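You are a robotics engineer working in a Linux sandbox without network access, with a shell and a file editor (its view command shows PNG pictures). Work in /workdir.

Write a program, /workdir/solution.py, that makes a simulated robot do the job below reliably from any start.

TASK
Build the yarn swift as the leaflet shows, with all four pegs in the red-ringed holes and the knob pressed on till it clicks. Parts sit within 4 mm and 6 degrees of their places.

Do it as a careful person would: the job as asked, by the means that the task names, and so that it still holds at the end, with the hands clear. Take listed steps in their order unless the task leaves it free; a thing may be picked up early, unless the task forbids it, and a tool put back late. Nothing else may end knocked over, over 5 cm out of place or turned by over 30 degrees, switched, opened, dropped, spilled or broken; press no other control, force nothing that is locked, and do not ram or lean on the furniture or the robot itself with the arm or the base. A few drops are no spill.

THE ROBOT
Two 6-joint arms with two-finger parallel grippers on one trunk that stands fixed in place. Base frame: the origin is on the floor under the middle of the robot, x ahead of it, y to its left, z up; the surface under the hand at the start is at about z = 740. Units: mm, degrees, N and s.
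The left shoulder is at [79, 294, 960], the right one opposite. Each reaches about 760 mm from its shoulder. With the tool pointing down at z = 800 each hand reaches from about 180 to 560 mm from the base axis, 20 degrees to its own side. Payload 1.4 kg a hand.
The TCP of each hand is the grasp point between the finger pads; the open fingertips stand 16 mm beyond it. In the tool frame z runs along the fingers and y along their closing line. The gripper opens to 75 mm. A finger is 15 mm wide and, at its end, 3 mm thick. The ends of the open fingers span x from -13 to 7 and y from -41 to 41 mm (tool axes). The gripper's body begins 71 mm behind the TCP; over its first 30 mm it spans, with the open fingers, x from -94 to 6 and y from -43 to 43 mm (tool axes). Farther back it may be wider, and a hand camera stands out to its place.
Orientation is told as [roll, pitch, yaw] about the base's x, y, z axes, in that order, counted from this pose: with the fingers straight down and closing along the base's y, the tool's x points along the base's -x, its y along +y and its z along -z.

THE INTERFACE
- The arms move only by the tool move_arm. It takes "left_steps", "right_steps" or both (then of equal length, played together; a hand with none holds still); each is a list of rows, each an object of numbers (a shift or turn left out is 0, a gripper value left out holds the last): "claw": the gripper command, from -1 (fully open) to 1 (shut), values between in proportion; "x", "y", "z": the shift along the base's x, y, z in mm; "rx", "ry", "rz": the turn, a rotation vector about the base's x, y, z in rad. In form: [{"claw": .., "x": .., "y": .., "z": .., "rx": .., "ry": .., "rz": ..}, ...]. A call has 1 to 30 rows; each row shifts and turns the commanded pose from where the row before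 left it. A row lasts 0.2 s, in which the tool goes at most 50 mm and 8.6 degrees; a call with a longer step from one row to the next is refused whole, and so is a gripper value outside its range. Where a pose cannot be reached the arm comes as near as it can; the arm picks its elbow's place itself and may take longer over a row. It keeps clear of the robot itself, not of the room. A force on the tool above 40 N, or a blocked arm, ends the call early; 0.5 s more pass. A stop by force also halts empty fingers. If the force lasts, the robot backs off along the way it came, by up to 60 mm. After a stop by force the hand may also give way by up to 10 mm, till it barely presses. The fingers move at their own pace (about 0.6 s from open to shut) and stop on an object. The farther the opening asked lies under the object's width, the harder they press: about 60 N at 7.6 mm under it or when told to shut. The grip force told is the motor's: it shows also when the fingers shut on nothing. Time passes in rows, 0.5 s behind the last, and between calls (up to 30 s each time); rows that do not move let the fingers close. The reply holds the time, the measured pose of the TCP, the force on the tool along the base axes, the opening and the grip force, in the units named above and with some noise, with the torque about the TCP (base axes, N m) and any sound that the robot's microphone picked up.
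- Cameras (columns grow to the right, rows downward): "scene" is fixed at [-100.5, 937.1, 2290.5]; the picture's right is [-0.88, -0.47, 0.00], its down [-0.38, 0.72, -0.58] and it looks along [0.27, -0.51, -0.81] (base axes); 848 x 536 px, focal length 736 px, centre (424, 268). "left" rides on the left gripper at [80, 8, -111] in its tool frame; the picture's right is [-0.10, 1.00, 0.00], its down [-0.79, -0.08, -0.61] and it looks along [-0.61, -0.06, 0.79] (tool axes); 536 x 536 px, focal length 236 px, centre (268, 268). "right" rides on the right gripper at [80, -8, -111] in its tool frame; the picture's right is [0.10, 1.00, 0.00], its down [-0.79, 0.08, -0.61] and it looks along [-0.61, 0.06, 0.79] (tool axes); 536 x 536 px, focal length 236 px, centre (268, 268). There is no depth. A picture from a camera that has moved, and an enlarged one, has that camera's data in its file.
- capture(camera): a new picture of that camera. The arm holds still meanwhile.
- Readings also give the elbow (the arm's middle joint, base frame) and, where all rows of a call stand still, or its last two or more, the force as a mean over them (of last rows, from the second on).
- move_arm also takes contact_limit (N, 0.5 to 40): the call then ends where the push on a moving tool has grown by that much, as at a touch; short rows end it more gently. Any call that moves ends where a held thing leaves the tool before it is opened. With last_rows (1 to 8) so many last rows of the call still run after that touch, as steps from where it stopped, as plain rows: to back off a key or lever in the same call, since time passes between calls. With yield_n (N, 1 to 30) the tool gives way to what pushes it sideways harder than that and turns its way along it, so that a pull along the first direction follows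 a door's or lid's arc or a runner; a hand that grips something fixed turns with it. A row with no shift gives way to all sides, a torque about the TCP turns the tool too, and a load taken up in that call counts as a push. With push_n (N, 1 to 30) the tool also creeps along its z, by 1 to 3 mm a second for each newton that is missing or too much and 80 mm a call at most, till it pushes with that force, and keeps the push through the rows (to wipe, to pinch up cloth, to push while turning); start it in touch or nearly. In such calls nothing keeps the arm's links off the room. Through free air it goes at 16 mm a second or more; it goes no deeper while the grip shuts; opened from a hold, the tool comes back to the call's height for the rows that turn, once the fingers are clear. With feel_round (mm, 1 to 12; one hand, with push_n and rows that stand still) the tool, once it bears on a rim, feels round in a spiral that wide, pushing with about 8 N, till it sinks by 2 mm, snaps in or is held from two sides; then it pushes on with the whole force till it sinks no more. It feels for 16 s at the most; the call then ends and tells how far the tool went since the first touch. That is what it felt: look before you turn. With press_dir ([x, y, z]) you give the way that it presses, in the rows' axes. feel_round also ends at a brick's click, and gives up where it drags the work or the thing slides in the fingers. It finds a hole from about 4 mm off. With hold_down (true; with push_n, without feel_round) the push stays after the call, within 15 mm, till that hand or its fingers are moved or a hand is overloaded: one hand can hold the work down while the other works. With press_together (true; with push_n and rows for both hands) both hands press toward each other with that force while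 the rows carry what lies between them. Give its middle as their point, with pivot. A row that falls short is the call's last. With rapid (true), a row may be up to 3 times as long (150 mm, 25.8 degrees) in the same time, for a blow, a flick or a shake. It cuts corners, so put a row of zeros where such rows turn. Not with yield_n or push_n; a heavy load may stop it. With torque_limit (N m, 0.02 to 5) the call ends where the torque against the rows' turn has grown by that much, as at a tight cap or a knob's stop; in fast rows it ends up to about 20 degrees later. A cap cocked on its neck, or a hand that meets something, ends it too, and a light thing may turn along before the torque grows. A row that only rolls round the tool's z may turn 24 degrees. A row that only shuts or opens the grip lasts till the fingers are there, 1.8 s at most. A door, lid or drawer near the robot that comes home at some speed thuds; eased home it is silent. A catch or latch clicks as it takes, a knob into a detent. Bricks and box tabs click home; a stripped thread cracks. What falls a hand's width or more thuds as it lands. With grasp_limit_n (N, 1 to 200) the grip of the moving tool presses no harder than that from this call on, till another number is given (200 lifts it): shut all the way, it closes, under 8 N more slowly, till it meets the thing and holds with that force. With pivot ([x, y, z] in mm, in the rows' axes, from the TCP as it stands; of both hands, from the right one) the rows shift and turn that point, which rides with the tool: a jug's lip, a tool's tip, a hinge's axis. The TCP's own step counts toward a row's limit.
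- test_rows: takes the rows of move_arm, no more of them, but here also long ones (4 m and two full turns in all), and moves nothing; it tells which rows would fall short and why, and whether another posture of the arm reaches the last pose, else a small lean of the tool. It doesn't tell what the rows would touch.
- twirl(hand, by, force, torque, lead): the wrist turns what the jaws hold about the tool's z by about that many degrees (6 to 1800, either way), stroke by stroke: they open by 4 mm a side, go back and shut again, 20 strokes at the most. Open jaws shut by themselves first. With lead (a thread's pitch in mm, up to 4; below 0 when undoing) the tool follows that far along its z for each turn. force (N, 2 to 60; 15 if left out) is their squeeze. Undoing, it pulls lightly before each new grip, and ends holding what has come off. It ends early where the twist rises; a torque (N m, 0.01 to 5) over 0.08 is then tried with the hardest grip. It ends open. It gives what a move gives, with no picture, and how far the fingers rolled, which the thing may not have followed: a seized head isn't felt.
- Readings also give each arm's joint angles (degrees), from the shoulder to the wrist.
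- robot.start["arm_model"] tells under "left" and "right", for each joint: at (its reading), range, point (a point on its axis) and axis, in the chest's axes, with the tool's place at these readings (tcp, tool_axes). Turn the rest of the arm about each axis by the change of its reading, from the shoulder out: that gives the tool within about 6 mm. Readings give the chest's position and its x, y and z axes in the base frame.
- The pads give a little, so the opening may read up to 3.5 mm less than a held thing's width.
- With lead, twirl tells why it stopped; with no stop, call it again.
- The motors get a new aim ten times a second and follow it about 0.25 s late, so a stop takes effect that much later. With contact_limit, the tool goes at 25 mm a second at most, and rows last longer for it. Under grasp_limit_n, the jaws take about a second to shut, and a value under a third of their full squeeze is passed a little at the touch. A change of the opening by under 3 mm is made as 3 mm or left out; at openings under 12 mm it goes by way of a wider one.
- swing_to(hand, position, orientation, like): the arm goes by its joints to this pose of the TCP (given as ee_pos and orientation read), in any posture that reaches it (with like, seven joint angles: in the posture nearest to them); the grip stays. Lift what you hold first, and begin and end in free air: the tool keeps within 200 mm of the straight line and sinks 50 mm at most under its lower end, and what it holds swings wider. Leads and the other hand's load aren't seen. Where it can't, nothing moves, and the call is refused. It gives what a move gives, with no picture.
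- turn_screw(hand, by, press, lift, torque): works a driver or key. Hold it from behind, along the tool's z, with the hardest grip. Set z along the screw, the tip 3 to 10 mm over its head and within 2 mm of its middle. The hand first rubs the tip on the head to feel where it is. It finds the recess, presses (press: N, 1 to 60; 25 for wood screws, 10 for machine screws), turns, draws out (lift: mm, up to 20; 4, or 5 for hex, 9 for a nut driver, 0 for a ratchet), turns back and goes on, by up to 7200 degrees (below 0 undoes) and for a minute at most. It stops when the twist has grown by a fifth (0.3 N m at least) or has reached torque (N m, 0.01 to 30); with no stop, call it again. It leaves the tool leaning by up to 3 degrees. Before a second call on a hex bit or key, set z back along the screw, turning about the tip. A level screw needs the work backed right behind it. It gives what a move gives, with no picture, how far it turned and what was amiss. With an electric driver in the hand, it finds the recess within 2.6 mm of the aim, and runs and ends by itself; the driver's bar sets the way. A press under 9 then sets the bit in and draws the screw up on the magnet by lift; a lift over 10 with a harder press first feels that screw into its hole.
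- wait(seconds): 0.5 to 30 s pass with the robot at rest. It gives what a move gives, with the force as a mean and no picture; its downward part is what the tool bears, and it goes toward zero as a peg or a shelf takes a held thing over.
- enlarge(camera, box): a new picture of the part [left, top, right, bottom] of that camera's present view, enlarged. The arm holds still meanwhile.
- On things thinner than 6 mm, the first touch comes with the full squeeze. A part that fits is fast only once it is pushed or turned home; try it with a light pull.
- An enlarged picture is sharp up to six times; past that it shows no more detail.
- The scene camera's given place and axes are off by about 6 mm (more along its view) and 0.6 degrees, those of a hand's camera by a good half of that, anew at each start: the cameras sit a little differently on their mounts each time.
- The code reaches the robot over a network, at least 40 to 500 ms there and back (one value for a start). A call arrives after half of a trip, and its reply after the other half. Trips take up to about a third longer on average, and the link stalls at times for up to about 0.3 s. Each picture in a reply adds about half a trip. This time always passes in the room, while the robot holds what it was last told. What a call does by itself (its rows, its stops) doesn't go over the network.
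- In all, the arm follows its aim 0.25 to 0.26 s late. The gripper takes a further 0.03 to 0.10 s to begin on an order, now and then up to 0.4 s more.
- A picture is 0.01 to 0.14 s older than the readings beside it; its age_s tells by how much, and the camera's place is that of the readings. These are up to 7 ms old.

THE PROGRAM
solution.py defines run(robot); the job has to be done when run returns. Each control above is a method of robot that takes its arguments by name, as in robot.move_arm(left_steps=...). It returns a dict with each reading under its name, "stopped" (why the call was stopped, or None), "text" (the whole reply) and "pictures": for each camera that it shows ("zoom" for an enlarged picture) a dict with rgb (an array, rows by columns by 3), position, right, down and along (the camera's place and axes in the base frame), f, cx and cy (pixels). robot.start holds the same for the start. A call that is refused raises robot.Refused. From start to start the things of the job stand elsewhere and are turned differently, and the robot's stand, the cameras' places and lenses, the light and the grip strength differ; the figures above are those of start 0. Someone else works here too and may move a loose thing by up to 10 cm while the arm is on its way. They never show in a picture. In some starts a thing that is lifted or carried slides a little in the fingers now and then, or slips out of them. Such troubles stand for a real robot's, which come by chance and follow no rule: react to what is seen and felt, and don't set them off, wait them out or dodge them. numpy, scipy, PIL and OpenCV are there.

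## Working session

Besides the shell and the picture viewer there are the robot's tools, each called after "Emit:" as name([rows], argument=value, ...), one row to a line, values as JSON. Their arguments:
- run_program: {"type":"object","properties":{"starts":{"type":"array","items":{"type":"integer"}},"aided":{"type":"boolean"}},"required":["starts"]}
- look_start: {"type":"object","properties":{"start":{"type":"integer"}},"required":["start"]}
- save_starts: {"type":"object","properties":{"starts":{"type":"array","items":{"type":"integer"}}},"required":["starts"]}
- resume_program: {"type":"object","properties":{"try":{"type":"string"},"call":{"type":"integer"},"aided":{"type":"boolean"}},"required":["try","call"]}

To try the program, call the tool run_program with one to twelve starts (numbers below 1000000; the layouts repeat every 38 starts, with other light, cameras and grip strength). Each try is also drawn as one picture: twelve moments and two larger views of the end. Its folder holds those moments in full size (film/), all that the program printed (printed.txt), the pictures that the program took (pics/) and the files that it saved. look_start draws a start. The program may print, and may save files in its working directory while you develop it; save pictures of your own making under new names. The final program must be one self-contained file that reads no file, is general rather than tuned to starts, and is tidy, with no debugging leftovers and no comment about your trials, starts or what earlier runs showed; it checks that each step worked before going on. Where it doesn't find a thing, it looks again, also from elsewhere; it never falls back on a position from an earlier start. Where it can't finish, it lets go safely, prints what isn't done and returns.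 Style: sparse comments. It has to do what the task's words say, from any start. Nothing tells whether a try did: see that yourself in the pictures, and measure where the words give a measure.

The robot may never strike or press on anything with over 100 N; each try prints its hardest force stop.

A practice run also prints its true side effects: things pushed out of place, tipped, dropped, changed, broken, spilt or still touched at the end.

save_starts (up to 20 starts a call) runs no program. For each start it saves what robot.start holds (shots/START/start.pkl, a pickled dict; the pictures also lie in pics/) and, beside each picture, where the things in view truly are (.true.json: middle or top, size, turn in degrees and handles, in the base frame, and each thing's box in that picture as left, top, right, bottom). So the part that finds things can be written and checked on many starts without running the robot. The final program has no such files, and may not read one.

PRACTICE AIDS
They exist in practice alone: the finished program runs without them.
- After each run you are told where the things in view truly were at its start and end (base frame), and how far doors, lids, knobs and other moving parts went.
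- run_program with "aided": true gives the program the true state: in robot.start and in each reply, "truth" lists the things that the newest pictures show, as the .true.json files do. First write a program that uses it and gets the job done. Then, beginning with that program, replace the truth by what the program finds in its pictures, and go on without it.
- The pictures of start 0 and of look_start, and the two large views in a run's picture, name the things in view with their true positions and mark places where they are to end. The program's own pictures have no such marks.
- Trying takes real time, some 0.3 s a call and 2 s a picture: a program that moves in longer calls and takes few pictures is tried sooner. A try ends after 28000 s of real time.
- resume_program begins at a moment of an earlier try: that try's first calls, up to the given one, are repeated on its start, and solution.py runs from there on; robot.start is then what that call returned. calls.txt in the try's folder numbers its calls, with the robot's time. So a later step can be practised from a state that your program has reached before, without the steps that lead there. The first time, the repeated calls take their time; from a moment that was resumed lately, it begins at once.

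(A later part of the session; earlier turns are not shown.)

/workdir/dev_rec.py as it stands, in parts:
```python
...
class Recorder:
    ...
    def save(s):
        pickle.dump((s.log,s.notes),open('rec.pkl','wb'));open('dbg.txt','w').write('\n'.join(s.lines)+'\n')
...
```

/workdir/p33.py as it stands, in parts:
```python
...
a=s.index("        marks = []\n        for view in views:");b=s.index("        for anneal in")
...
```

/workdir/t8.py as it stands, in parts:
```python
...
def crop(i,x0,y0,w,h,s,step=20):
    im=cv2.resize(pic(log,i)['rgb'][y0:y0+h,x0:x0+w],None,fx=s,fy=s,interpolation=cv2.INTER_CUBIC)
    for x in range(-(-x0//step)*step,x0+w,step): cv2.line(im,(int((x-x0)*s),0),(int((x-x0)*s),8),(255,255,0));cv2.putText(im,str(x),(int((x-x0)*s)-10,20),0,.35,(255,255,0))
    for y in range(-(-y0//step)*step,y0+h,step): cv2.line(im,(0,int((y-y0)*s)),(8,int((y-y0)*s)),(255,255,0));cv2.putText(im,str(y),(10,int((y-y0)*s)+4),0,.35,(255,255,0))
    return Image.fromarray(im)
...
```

Emit:
run_program(starts=[152,153,154,155,156,157,158,159,160,161,162,163])

```text
start 152: the program ran to its end; ended at 705 s after 377 calls; force stops 0; side effects: none; picture: runs/042_start152/film.png
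truly, at the start (base frame, mm): lower swift foot middle [579.0, 205.0, 758.0], turned -80.0 degrees; upper swift foot middle [419.0, 321.0, 758.0], turned 93.0 degrees; swift spindle middle [501.0, -280.0, 795.0], turned -90.0 degrees; swift riser middle [500.0, 428.0, 761.0], turned -109.0 degrees; bearing ring middle [293.0, 317.0, 749.0], turned 81.0 degrees; lower swift arm middle [351.0, 268.0, 755.0], turned -90.0 degrees; upper swift arm middle [414.0, -361.0, 755.0], turned 84.0 degrees; swift peg middle [501.0, -180.0, 805.0], turned -90.0 degrees; swift peg middle [501.0, -230.0, 805.0], turned -90.0 degrees; swift peg middle [501.0, -330.0, 805.0], turned -90.0 degrees; swift peg middle [501.0, -380.0, 805.0], turned -90.0 degrees; swift knob middle [494.0, 233.0, 757.0], turned -174.0 degrees; blue project board middle [481.0, 30.0, 743.0], turned -90.0 degrees; peg block middle [501.0, -280.0, 756.0], turned -90.0 degrees
truly, at the end (base frame, mm): lower swift foot middle [400.0, -39.0, 758.0], turned -30.0 degrees; upper swift foot middle [400.0, -40.0, 758.0], turned 60.0 degrees; swift riser middle [400.0, -39.0, 785.0], turned -166.0 degrees; lower swift arm middle [400.0, -39.0, 817.0], turned 15.0 degrees; upper swift arm middle [400.0, -39.0, 817.0], turned 104.0 degrees; swift peg middle [550.0, 1.0, 865.0], turned -15.0 degrees; swift peg middle [361.0, 111.0, 865.0], turned -60.0 degrees; swift peg middle [439.0, -190.0, 865.0], turned -44.0 degrees; swift peg middle [251.0, -79.0, 865.0], turned -75.0 degrees; swift knob middle [400.0, -39.0, 840.0], turned 141.0 degrees; peg block middle [501.0, -279.0, 756.0], turned -90.0 degrees
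The swift is built.
calls 378 time 704.6 cpu 107

start 153: the program ran to its end; ended at 784 s after 412 calls; force stops 0; side effects: none; picture: runs/042_start153/film.png
truly, at the start (base frame, mm): lower swift foot middle [533.0, 19.0, 758.0], turned -112.0 degrees; upper swift foot middle [382.0, 385.0, 758.0], turned -86.0 degrees; swift spindle middle [451.0, -280.0, 795.0], turned -90.0 degrees; swift riser middle [379.0, 173.0, 761.0], turned -113.0 degrees; bearing ring middle [248.0, 249.0, 750.0], turned 99.0 degrees; lower swift arm middle [301.0, 268.0, 755.0], turned -90.0 degrees; upper swift arm middle [287.0, -297.0, 755.0], turned 80.0 degrees; swift peg middle [451.0, -180.0, 805.0], turned -90.0 degrees; swift peg middle [451.0, -230.0, 805.0], turned -90.0 degrees; swift peg middle [451.0, -330.0, 805.0], turned -90.0 degrees; swift peg middle [451.0, -380.0, 805.0], turned -90.0 degrees; swift knob middle [487.0, 188.0, 757.0], turned 97.0 degrees; blue project board middle [431.0, 30.0, 743.0], turned -90.0 degrees; peg block middle [451.0, -280.0, 756.0], turned -90.0 degrees
truly, at the end (base frame, mm): lower swift foot middle [383.0, -19.0, 758.0], turned -86.0 degrees; upper swift foot middle [383.0, -19.0, 758.0], turned 4.0 degrees; swift riser middle [383.0, -18.0, 785.0], turned -154.0 degrees; lower swift arm middle [382.0, -18.0, 817.0], turned -41.0 degrees; upper swift arm middle [382.0, -18.0, 817.0], turned 48.0 degrees; swift peg middle [485.0, 98.0, 865.0], turned -27.0 degrees; swift peg middle [500.0, -119.0, 865.0], turned -71.0 degrees; swift peg middle [265.0, 83.0, 865.0], turned -10.0 degrees; swift peg middle [280.0, -134.0, 865.0], turned -42.0 degrees; swift knob middle [382.0, -18.0, 840.0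], turned 115.0 degrees; peg block middle [451.0, -280.0, 756.0], turned -90.0 degrees
Trouble: the spindle is not where it was
The swift is built.
calls 413 time 783.9 cpu 112

start 154: the program ran to its end; ended at 940 s after 453 calls; force stops 0; side effects: none; picture: runs/042_start154/film.png
truly, at the start (base frame, mm): lower swift foot middle [430.0, -146.0, 758.0], turned -167.0 degrees; upper swift foot middle [491.0, 59.0, 758.0], turned 89.0 degrees; swift spindle middle [399.0, -350.0, 795.0], turned -90.0 degrees; swift riser middle [477.0, 260.0, 761.0], turned 90.0 degrees; bearing ring middle [481.0, 403.0, 750.0], turned -178.0 degrees; lower swift arm middle [249.0, 198.0, 755.0], turned -90.0 degrees; upper swift arm middle [249.0, -278.0, 755.0], turned -90.0 degrees; swift peg middle [399.0, -250.0, 805.0], turned -90.0 degrees; swift peg middle [399.0, -300.0, 805.0], turned -90.0 degrees; swift peg middle [399.0, -400.0, 805.0], turned -90.0 degrees; swift peg middle [399.0, -450.0, 805.0], turned -90.0 degrees; swift knob middle [341.0, -64.0, 757.0], turned -141.0 degrees; peg block middle [399.0, -350.0, 756.0], turned -90.0 degrees; blue project board middle [379.0, -40.0, 743.0], turned -90.0 degrees
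truly, at the end (base frame, mm): lower swift foot middle [399.0, -59.0, 758.0], turned -65.0 degrees; upper swift foot middle [399.0, -60.0, 758.0], turned -155.0 degrees; swift riser middle [398.0, -60.0, 785.0], turned 113.0 degrees; lower swift arm middle [398.0, -61.0, 817.0], turned 159.0 degrees; upper swift arm middle [398.0, -61.0, 817.0], turned -111.0 degrees; swift peg middle [453.0, 84.0, 865.0], turned -6.0 degrees; swift peg middle [543.0, -115.0, 865.0], turned -36.0 degrees; swift peg middle [253.0, -6.0, 865.0], turned -51.0 degrees; swift peg middle [342.0, -206.0, 865.0], turned -52.0 degrees; swift knob middle [398.0, -60.0, 840.0], turned -161.0 degrees; peg block middle [400.0, -349.0, 756.0], turned -90.0 degrees
The swift is built.
calls 454 time 939.8 cpu 116

start 155: the program ran to its end; ended at 829 s after 506 calls; force stops 0; side effects: none; picture: runs/042_start155/film.png
truly, at the start (base frame, mm): lower swift foot middle [519.0, -4.0, 758.0], turned 91.0 degrees; upper swift foot middle [565.0, 296.0, 758.0], turned -177.0 degrees; swift spindle middle [501.0, -280.0, 795.0], turned -90.0 degrees; swift riser middle [611.0, 434.0, 761.0], turned 167.0 degrees; bearing ring middle [512.0, 352.0, 750.0], turned -179.0 degrees; lower swift arm middle [329.0, 257.0, 755.0], turned -88.0 degrees; upper swift arm middle [351.0, -208.0, 755.0], turned -90.0 degrees; swift peg middle [501.0, -180.0, 805.0], turned -90.0 degrees; swift peg middle [501.0, -230.0, 805.0], turned -90.0 degrees; swift peg middle [501.0, -330.0, 805.0], turned -90.0 degrees; swift peg middle [501.0, -380.0, 805.0], turned -90.0 degrees; swift knob middle [574.0, 495.0, 757.0], turned -128.0 degrees; blue project board middle [481.0, 30.0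, 743.0], turned -90.0 degrees; peg block middle [501.0, -280.0, 756.0], turned -90.0 degrees
truly, at the end (base frame, mm): lower swift foot middle [418.0, -61.0, 758.0], turned 54.0 degrees; upper swift foot middle [419.0, -61.0, 758.0], turned 144.0 degrees; swift riser middle [419.0, -61.0, 785.0], turned 103.0 degrees; lower swift arm middle [418.0, -60.0, 817.0], turned -81.0 degrees; upper swift arm middle [418.0, -60.0, 817.0], turned -171.0 degrees; swift peg middle [571.0, -35.0, 865.0], turned -21.0 degrees; swift peg middle [394.0, 92.0, 865.0], turned -51.0 degrees; swift peg middle [443.0, -213.0, 865.0], turned -36.0 degrees; swift peg middle [264.0, -86.0, 864.0], turned -110.0 degrees; swift knob middle [418.0, -61.0, 840.0], turned -166.0 degrees; peg block middle [500.0, -280.0, 756.0], turned -90.0 degrees
Trouble: the knob is not where it was
The swift is built.
calls 507 time 828.6 cpu 121

start 156: the program ran to its end; ended at 639 s after 388 calls; force stops 0; side effects: none; picture: runs/042_start156/film.png
truly, at the start (base frame, mm): lower swift foot middle [569.0, -6.0, 758.0], turned -46.0 degrees; upper swift foot middle [424.0, 321.0, 758.0], turned -90.0 degrees; swift spindle middle [503.0, -298.0, 795.0], turned -90.0 degrees; swift riser middle [589.0, 392.0, 761.0], turned 77.0 degrees; bearing ring middle [601.0, 236.0, 750.0], turned -38.0 degrees; lower swift arm middle [349.0, 249.0, 755.0], turned -90.0 degrees; upper swift arm middle [378.0, -341.0, 755.0], turned 107.0 degrees; swift peg middle [502.0, -198.0, 805.0], turned -90.0 degrees; swift peg middle [503.0, -248.0, 805.0], turned -90.0 degrees; swift peg middle [503.0, -348.0, 805.0], turned -90.0 degrees; swift peg middle [504.0, -398.0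, 805.0], turned -90.0 degrees; swift knob middle [520.0, 310.0, 757.0], turned -93.0 degrees; peg block middle [503.0, -298.0, 756.0], turned -90.0 degrees
truly, at the end (base frame, mm): lower swift foot middle [415.0, -58.0, 758.0], turned -90.0 degrees; upper swift foot middle [415.0, -58.0, 758.0], turned 180.0 degrees; swift riser middle [416.0, -58.0, 785.0], turned 61.0 degrees; lower swift arm middle [416.0, -57.0, 817.0], turned -46.0 degrees; upper swift arm middle [416.0, -57.0, 817.0], turned -136.0 degrees; swift peg middle [523.0, -169.0, 865.0], turned -106.0 degrees; swift peg middle [527.0, 50.0, 865.0], turned -61.0 degrees; swift peg middle [308.0, 54.0, 865.0], turned -16.0 degrees; swift peg middle [304.0, -165.0, 865.0], turned -61.0 degrees; swift knob middle [416.0, -58.0, 840.0], turned -154.0 degrees; peg block middle [502.0, -298.0, 756.0], turned -90.0 degrees
The swift is built.
calls 389 time 639.3 cpu 101

start 157: the program ran to its end; ended at 877 s after 442 calls; force stops 0; side effects: none; picture: runs/042_start157/film.png
truly, at the start (base frame, mm): lower swift foot middle [471.0, -70.0, 758.0], turned -90.0 degrees; upper swift foot middle [551.0, 364.0, 758.0], turned 86.0 degrees; swift spindle middle [451.0, -380.0, 795.0], turned -90.0 degrees; swift riser middle [542.0, 1.0, 761.0], turned -174.0 degrees; bearing ring middle [527.0, 202.0, 750.0], turned -36.0 degrees; lower swift arm middle [301.0, 168.0, 755.0], turned -90.0 degrees; upper swift arm middle [358.0, -215.0, 755.0], turned 87.0 degrees; swift peg middle [451.0, -280.0, 805.0], turned -90.0 degrees; swift peg middle [451.0, -430.0, 805.0], turned -90.0 degrees; swift peg middle [451.0, -480.0, 805.0], turned -90.0 degrees; swift knob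 middle [358.0, 304.0, 757.0], turned 76.0 degrees; peg block middle [451.0, -380.0, 756.0], turned -90.0 degrees; blue project board middle [431.0, -70.0, 743.0], turned -90.0 degrees
truly, at the end (base frame, mm): lower swift foot middle [416.0, -20.0, 758.0], turned -55.0 degrees; upper swift foot middle [416.0, -20.0, 758.0], turned 35.0 degrees; swift riser middle [416.0, -20.0, 785.0], turned 161.0 degrees; lower swift arm middle [415.0, -20.0, 817.0], turned 169.0 degrees; upper swift arm middle [415.0, -20.0, 817.0], turned 79.0 degrees; swift peg middle [445.0, 132.0, 865.0], turned -27.0 degrees; swift peg middle [567.0, -49.0, 865.0], turned -25.0 degrees; swift peg middle [262.0, 8.0, 865.0], turned -56.0 degrees; swift peg middle [384.0, -172.0, 865.0], turned -56.0 degrees; swift knob middle [415.0, -20.0, 840.0], turned 51.0 degrees; peg block middle [451.0, -380.0, 756.0], turned -90.0 degrees
The swift is built.
calls 443 time 876.9 cpu 125

start 158: the program ran to its end; ended at 734 s after 446 calls; force stops 0; side effects: none; picture: runs/042_start158/film.png
truly, at the start (base frame, mm): lower swift foot middle [537.0, 183.0, 758.0], turned 110.0 degrees; upper swift foot middle [362.0, 549.0, 758.0], turned 89.0 degrees; swift spindle middle [455.0, -164.0, 795.0], turned -90.0 degrees; swift riser middle [547.0, 507.0, 761.0], turned 79.0 degrees; bearing ring middle [501.0, 383.0, 750.0], turned 46.0 degrees; lower swift arm middle [300.0, 383.0, 755.0], turned -90.0 degrees; upper swift arm middle [317.0, -192.0, 755.0], turned -102.0 degrees; swift peg middle [454.0, -64.0, 805.0], turned -90.0 degrees; swift peg middle [454.0, -114.0, 805.0], turned -90.0 degrees; swift peg middle [455.0, -214.0, 805.0], turned -90.0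 degrees; swift peg middle [456.0, -264.0, 805.0], turned -90.0 degrees; swift knob middle [358.0, 103.0, 757.0], turned 17.0 degrees; blue project board middle [432.0, 146.0, 743.0], turned -90.0 degrees; peg block middle [455.0, -164.0, 756.0], turned -90.0 degrees; swift leaflet middle [759.0, 134.0, 873.0], turned -83.0 degrees
truly, at the end (base frame, mm): lower swift foot middle [400.0, 104.0, 758.0], turned 105.0 degrees; upper swift foot middle [400.0, 104.0, 758.0], turned 15.0 degrees; swift riser middle [400.0, 105.0, 785.0], turned 13.0 degrees; lower swift arm middle [400.0, 105.0, 817.0], turned 151.0 degrees; upper swift arm middle [400.0, 105.0, 817.0], turned -120.0 degrees; swift peg middle [477.0, 240.0, 865.0], turned -120.0 degrees; swift peg middle [534.0, 29.0, 865.0], turned -119.0 degrees; swift peg middle [265.0, 181.0, 865.0], turned -30.0 degrees; swift peg middle [322.0, -29.0, 865.0], turned -44.0 degrees; swift knob middle [400.0, 105.0, 840.0], turned 16.0 degrees
Trouble: the riser is not where it was
The swift is built.
calls 447 time 734.3 cpu 106

start 159: the program ran to its end; ended at 714 s after 434 calls; force stops 0; side effects: none; picture: runs/042_start159/film.png
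truly, at the start (base frame, mm): lower swift foot middle [322.0, -169.0, 758.0], turned -100.0 degrees; upper swift foot middle [443.0, 253.0, 758.0], turned -96.0 degrees; swift spindle middle [501.0, -330.0, 795.0], turned -90.0 degrees; swift riser middle [584.0, 369.0, 761.0], turned 116.0 degrees; bearing ring middle [548.0, 116.0, 750.0], turned 149.0 degrees; lower swift arm middle [351.0, 218.0, 755.0], turned -90.0 degrees; upper swift arm middle [421.0, -177.0, 755.0], turned -86.0 degrees; swift peg middle [501.0, -230.0, 805.0], turned -90.0 degrees; swift peg middle [501.0, -280.0, 805.0], turned -90.0 degrees; swift peg middle [501.0, -380.0, 805.0], turned -90.0 degrees; swift peg middle [501.0, -430.0, 805.0], turned -90.0 degrees; swift knob middle [410.0, 77.0, 757.0], turned 0.0 degrees; blue project board middle [481.0, -20.0, 743.0], turned -90.0 degrees; peg block middle [501.0, -330.0, 756.0], turned -90.0 degrees
truly, at the end (base frame, mm): lower swift foot middle [391.0, -100.0, 758.0], turned 155.0 degrees; upper swift foot middle [391.0, -101.0, 758.0], turned 65.0 degrees; swift riser middle [391.0, -101.0, 785.0], turned 94.0 degrees; lower swift arm middle [392.0, -101.0, 817.0], turned -161.0 degrees; upper swift arm middle [392.0, -101.0, 817.0], turned -71.0 degrees; swift peg middle [539.0, -52.0, 865.0], turned -11.0 degrees; swift peg middle [341.0, 45.0, 865.0], turned -42.0 degrees; swift peg middle [443.0, -248.0, 864.0], turned -85.0 degrees; swift peg middle [245.0, -150.0, 865.0], turned -86.0 degrees; swift knob middle [392.0, -101.0, 840.0], turned -25.0 degrees; peg block middle [501.0, -330.0, 756.0], turned -90.0 degrees
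The swift is built.
calls 435 time 714.2 cpu 106

start 160: the program ran to its end; ended at 799 s after 435 calls; force stops 0; side effects: none; picture: runs/042_start160/film.png
truly, at the start (base frame, mm): lower swift foot middle [521.0, 174.0, 758.0], turned -91.0 degrees; upper swift foot middle [498.0, 425.0, 758.0], turned -165.0 degrees; swift spindle middle [451.0, -180.0, 795.0], turned -90.0 degrees; swift riser middle [520.0, 533.0, 761.0], turned -37.0 degrees; bearing ring middle [413.0, 199.0, 750.0], turned -172.0 degrees; lower swift arm middle [301.0, 368.0, 755.0], turned -90.0 degrees; upper swift arm middle [344.0, -177.0, 755.0], turned 102.0 degrees; swift peg middle [451.0, -80.0, 805.0], turned -90.0 degrees; swift peg middle [451.0, -130.0, 805.0], turned -90.0 degrees; swift peg middle [451.0, -230.0, 805.0], turned -90.0 degrees; swift peg middle [451.0, -280.0, 805.0], turned -90.0 degrees; swift knob middle [440.0, 582.0, 757.0], turned -44.0 degrees; blue project board middle [431.0, 130.0, 743.0], turned -90.0 degrees; peg block middle [451.0, -180.0, 756.0], turned -90.0 degrees; swift leaflet middle [741.0, 233.0, 873.0], turned -89.0 degrees
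truly, at the end (base frame, mm): lower swift foot middle [369.0, 83.0, 758.0], turned -85.0 degrees; upper swift foot middle [369.0, 83.0, 758.0], turned -175.0 degrees; swift riser middle [369.0, 83.0, 785.0], turned -107.0 degrees; lower swift arm middle [370.0, 83.0, 817.0], turned 140.0 degrees; upper swift arm middle [370.0, 84.0, 817.0], turned 50.0 degrees; swift peg middle [468.0, 203.0, 865.0], turned -115.0 degrees; swift peg middle [487.0, -17.0, 865.0], turned -70.0 degrees; swift peg middle [251.0, 184.0, 865.0], turned -26.0 degrees; swift peg middle [271.0, -36.0, 865.0], turned -40.0 degrees; swift knob middle [369.0, 84.0, 840.0], turned -70.0 degrees; peg block middle [451.0, -180.0, 756.0], turned -90.0 degrees
The swift is built.
calls 436 time 798.4 cpu 114

start 161: the program ran to its end; ended at 826 s after 506 calls; force stops 0; side effects: none; picture: runs/042_start161/film.png
truly, at the start (base frame, mm): lower swift foot middle [508.0, 175.0, 758.0], turned -165.0 degrees; upper swift foot middle [595.0, 414.0, 758.0], turned -33.0 degrees; swift spindle middle [498.0, -221.0, 795.0], turned -90.0 degrees; swift riser middle [482.0, 540.0, 761.0], turned -17.0 degrees; bearing ring middle [421.0, 85.0, 750.0], turned 135.0 degrees; lower swift arm middle [347.0, 327.0, 755.0], turned -90.0 degrees; upper swift arm middle [610.0, -110.0, 755.0], turned -85.0 degrees; swift peg middle [498.0, -121.0, 805.0], turned -90.0 degrees; swift peg middle [498.0, -171.0, 805.0], turned -90.0 degrees; swift peg middle [498.0, -271.0, 805.0], turned -90.0 degrees; swift peg middle [498.0, -321.0, 805.0], turned -90.0 degrees; swift knob middle [455.0, 287.0, 757.0], turned -40.0 degrees; peg block middle [498.0, -221.0, 756.0], turned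 -90.0 degrees; blue project board middle [478.0, 89.0, 743.0], turned -90.0 degrees
truly, at the end (base frame, mm): lower swift foot middle [381.0, -20.0, 758.0], turned 160.0 degrees; upper swift foot middle [382.0, -20.0, 758.0], turned -110.0 degrees; swift riser middle [381.0, -20.0, 785.0], turned -32.0 degrees; lower swift arm middle [381.0, -21.0, 817.0], turned -155.0 degrees; upper swift arm middle [381.0, -21.0, 817.0], turned 115.0 degrees; swift peg middle [522.0, 44.0, 865.0], turned -51.0 degrees; swift peg middle [315.0, 120.0, 865.0], turned -49.0 degrees; swift peg middle [446.0, -162.0, 865.0], turned -50.0 degrees; swift peg middle [240.0, -86.0, 865.0], turned -80.0 degrees; swift knob middle [381.0, -20.0, 840.0], turned -104.0 degrees; peg block middle [497.0, -221.0, 756.0], turned -90.0 degrees
The swift is built.
calls 507 time 826.0 cpu 129

start 162: the program ran to its end; ended at 709 s after 400 calls; force stops 0; side effects: none; picture: runs/042_start162/film.png
truly, at the start (base frame, mm): lower swift foot middle [339.0, 12.0, 758.0], turned 80.0 degrees; upper swift foot middle [326.0, 290.0, 758.0], turned -90.0 degrees; swift spindle middle [401.0, -330.0, 795.0], turned -90.0 degrees; swift riser middle [497.0, 402.0, 761.0], turned 57.0 degrees; bearing ring middle [535.0, 46.0, 750.0], turned 129.0 degrees; lower swift arm middle [251.0, 218.0, 755.0], turned -90.0 degrees; upper swift arm middle [251.0, -258.0, 755.0], turned -90.0 degrees; swift peg middle [401.0, -230.0, 805.0], turned -90.0 degrees; swift peg middle [401.0, -280.0, 805.0], turned -90.0 degrees; swift peg middle [401.0, -380.0, 805.0], turned -90.0 degrees; swift peg middle [401.0, -430.0, 805.0], turned -90.0 degrees; swift knob middle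 [478.0, 215.0, 757.0], turned -108.0 degrees; blue project board middle [381.0, -20.0, 743.0], turned -90.0 degrees; peg block middle [401.0, -330.0, 756.0], turned -90.0 degrees
truly, at the end (base frame, mm): lower swift foot middle [399.0, -37.0, 758.0], turned 110.0 degrees; upper swift foot middle [399.0, -37.0, 758.0], turned -160.0 degrees; swift riser middle [398.0, -36.0, 785.0], turned 91.0 degrees; lower swift arm middle [397.0, -36.0, 817.0], turned -25.0 degrees; upper swift arm middle [397.0, -36.0, 817.0], turned -116.0 degrees; swift peg middle [464.0, 103.0, 865.0], turned -11.0 degrees; swift peg middle [538.0, -102.0, 865.0], turned -41.0 degrees; swift peg middle [257.0, 30.0, 865.0], turned -71.0 degrees; swift peg middle [329.0, -176.0, 865.0], turned -57.0 degrees; swift knob middle [397.0, -36.0, 840.0], turned 152.0 degrees; peg block middle [402.0, -330.0, 756.0], turned -91.0 degrees
The swift is built.
calls 401 time 709.2 cpu 103

start 163: the program ran to its end; ended at 696 s after 420 calls; force stops 0; side effects: none; picture: runs/042_start163/film.png
truly, at the start (base frame, mm): lower swift foot middle [352.0, 103.0, 758.0], turned -74.0 degrees; upper swift foot middle [361.0, 378.0, 758.0], turned -83.0 degrees; swift spindle middle [401.0, -330.0, 795.0], turned -90.0 degrees; swift riser middle [473.0, 342.0, 761.0], turned 131.0 degrees; bearing ring middle [448.0, 458.0, 750.0], turned 94.0 degrees; lower swift arm middle [251.0, 218.0, 755.0], turned -90.0 degrees; upper swift arm middle [282.0, -363.0, 755.0], turned 101.0 degrees; swift peg middle [401.0, -230.0, 805.0], turned -90.0 degrees; swift peg middle [401.0, -280.0, 805.0], turned -90.0 degrees; swift peg middle [401.0, -380.0, 805.0], turned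 -90.0 degrees; swift peg middle [401.0, -430.0, 805.0], turned -90.0 degrees; swift knob middle [476.0, 63.0, 757.0], turned 168.0 degrees; blue project board middle [381.0, -20.0, 743.0], turned -90.0 degrees; peg block middle [401.0, -330.0, 756.0], turned -90.0 degrees; swift leaflet middle [733.0, -24.0, 873.0], turned -92.0 degrees
truly, at the end (base frame, mm): lower swift foot middle [403.0, -37.0, 758.0], turned -70.0 degrees; upper swift foot middle [403.0, -37.0, 758.0], turned -160.0 degrees; swift riser middle [403.0, -37.0, 785.0], turned 153.0 degrees; lower swift arm middle [404.0, -38.0, 817.0], turned -24.0 degrees; upper swift arm middle [404.0, -38.0, 817.0], turned -114.0 degrees; swift peg middle [466.0, 104.0, 865.0], turned -9.0 degrees; swift peg middle [262.0, 26.0, 865.0], turned -54.0 degrees; swift peg middle [341.0, -179.0, 865.0], turned -54.0 degrees; swift knob middle [403.0, -37.0, 840.0], turned -127.0 degrees; peg block middle [402.0, -330.0, 756.0], turned -90.0 degrees
The swift is built.
calls 421 time 696.2 cpu 107
```

```bash
cd /workdir; grep -n -B12 "TROUBLE" runs/042_start153/dbg.txt | cut -c1-160 | tail -13; python - <<'E'
from PIL import Image
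im=Image.open('/workdir/runs/042_start163/film.png');im.crop((0,400,1280,1000)).save('/workdir/pics/a.png')
E
grep -E "built peg|STOCK" runs/042_start163/dbg.txt | cut -c1-120 | tail -9
```

```text
83-64 stand v64 sup 0.82/378 moved=[0.76 0.00 -0.15 0.01 -0.07 0.22]
84-64 DEPTH upper foot rim=24.00 miss=[0.12 0.59 0.19 -0.25 0.06 -0.01] own=[-0.16 -0.58]
85-68 stand v68 sup 0.80/393 moved=[-0.09 0.38 -0.05 0.07 -0.04 0.03]
86-68 built upper foot v68 sup 0.84/416 miss=[0.47 0.20 -0.50 -0.07 -0.16 -0.05]
87-68 take spindle hand=right cost=0.24 roll=0
88-72 rest bias=[-0.01 -0.19 0.06 -0.15 -0.03 0.03] stick=[0.37 1.35 1.05 0.72 0.63 0.60]
89-73 loose spindle v73 sup 0.70/207 moved=[0.39 0.09 -0.01 0.07 -0.35 -0.00]
90-73 over err=[-3.16 1.55 52.69 1.05 0.87 -0.63]
91-76 loose spindle v76 sup 0.72/426 moved=[0.11 0.04 -0.01 0.13 -0.41 -0.00]
92-76 at grip miss=[2.25 0.29 0.95 -0.04 0.25 0.12]
93-77 shut opening=10.90
94-78 gripped v78 sup 0.70/112 moved=[0.04 0.06 -0.01 -0.20 -0.15 -0.00] grip=[-4.78 -0.38 68.91]
95:79 TROUBLE e=the spindle is not where it was
286 built peg 1 v286 sup 0.78/200 miss=[-0.21 0.66 -0.64 -0.18 0.06 -0.00]
312 built peg 2 v312 sup 0.80/216 miss=[0.51 0.36 -0.77 0.03 0.00 -0.00]
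339 built peg 3 v339 sup 0.78/249 miss=[0.60 1.09 -0.59 0.41 -0.28 -0.00]
367 built peg 4 v367 sup 0.75/278 miss=[0.25 0.47 0.35 0.15 -0.17 0.00]
420 built peg 1 v419 sup 0.74/199 miss=[-0.30 -0.30 -0.56 -0.09 0.13 -0.00]
420 built peg 2 v419 sup 0.71/205 miss=[-0.89 -0.53 -0.97 -0.22 0.36 0.00]
420 built peg 3 v419 sup 0.77/123 miss=[0.06 -0.24 -0.26 -0.02 -0.19 -0.00]
420 built peg 4 v419 sup 0.75/130 miss=[0.06 0.36 -0.08 0.08 -0.20 0.00]
420 STOCK missing=[] done=12
```

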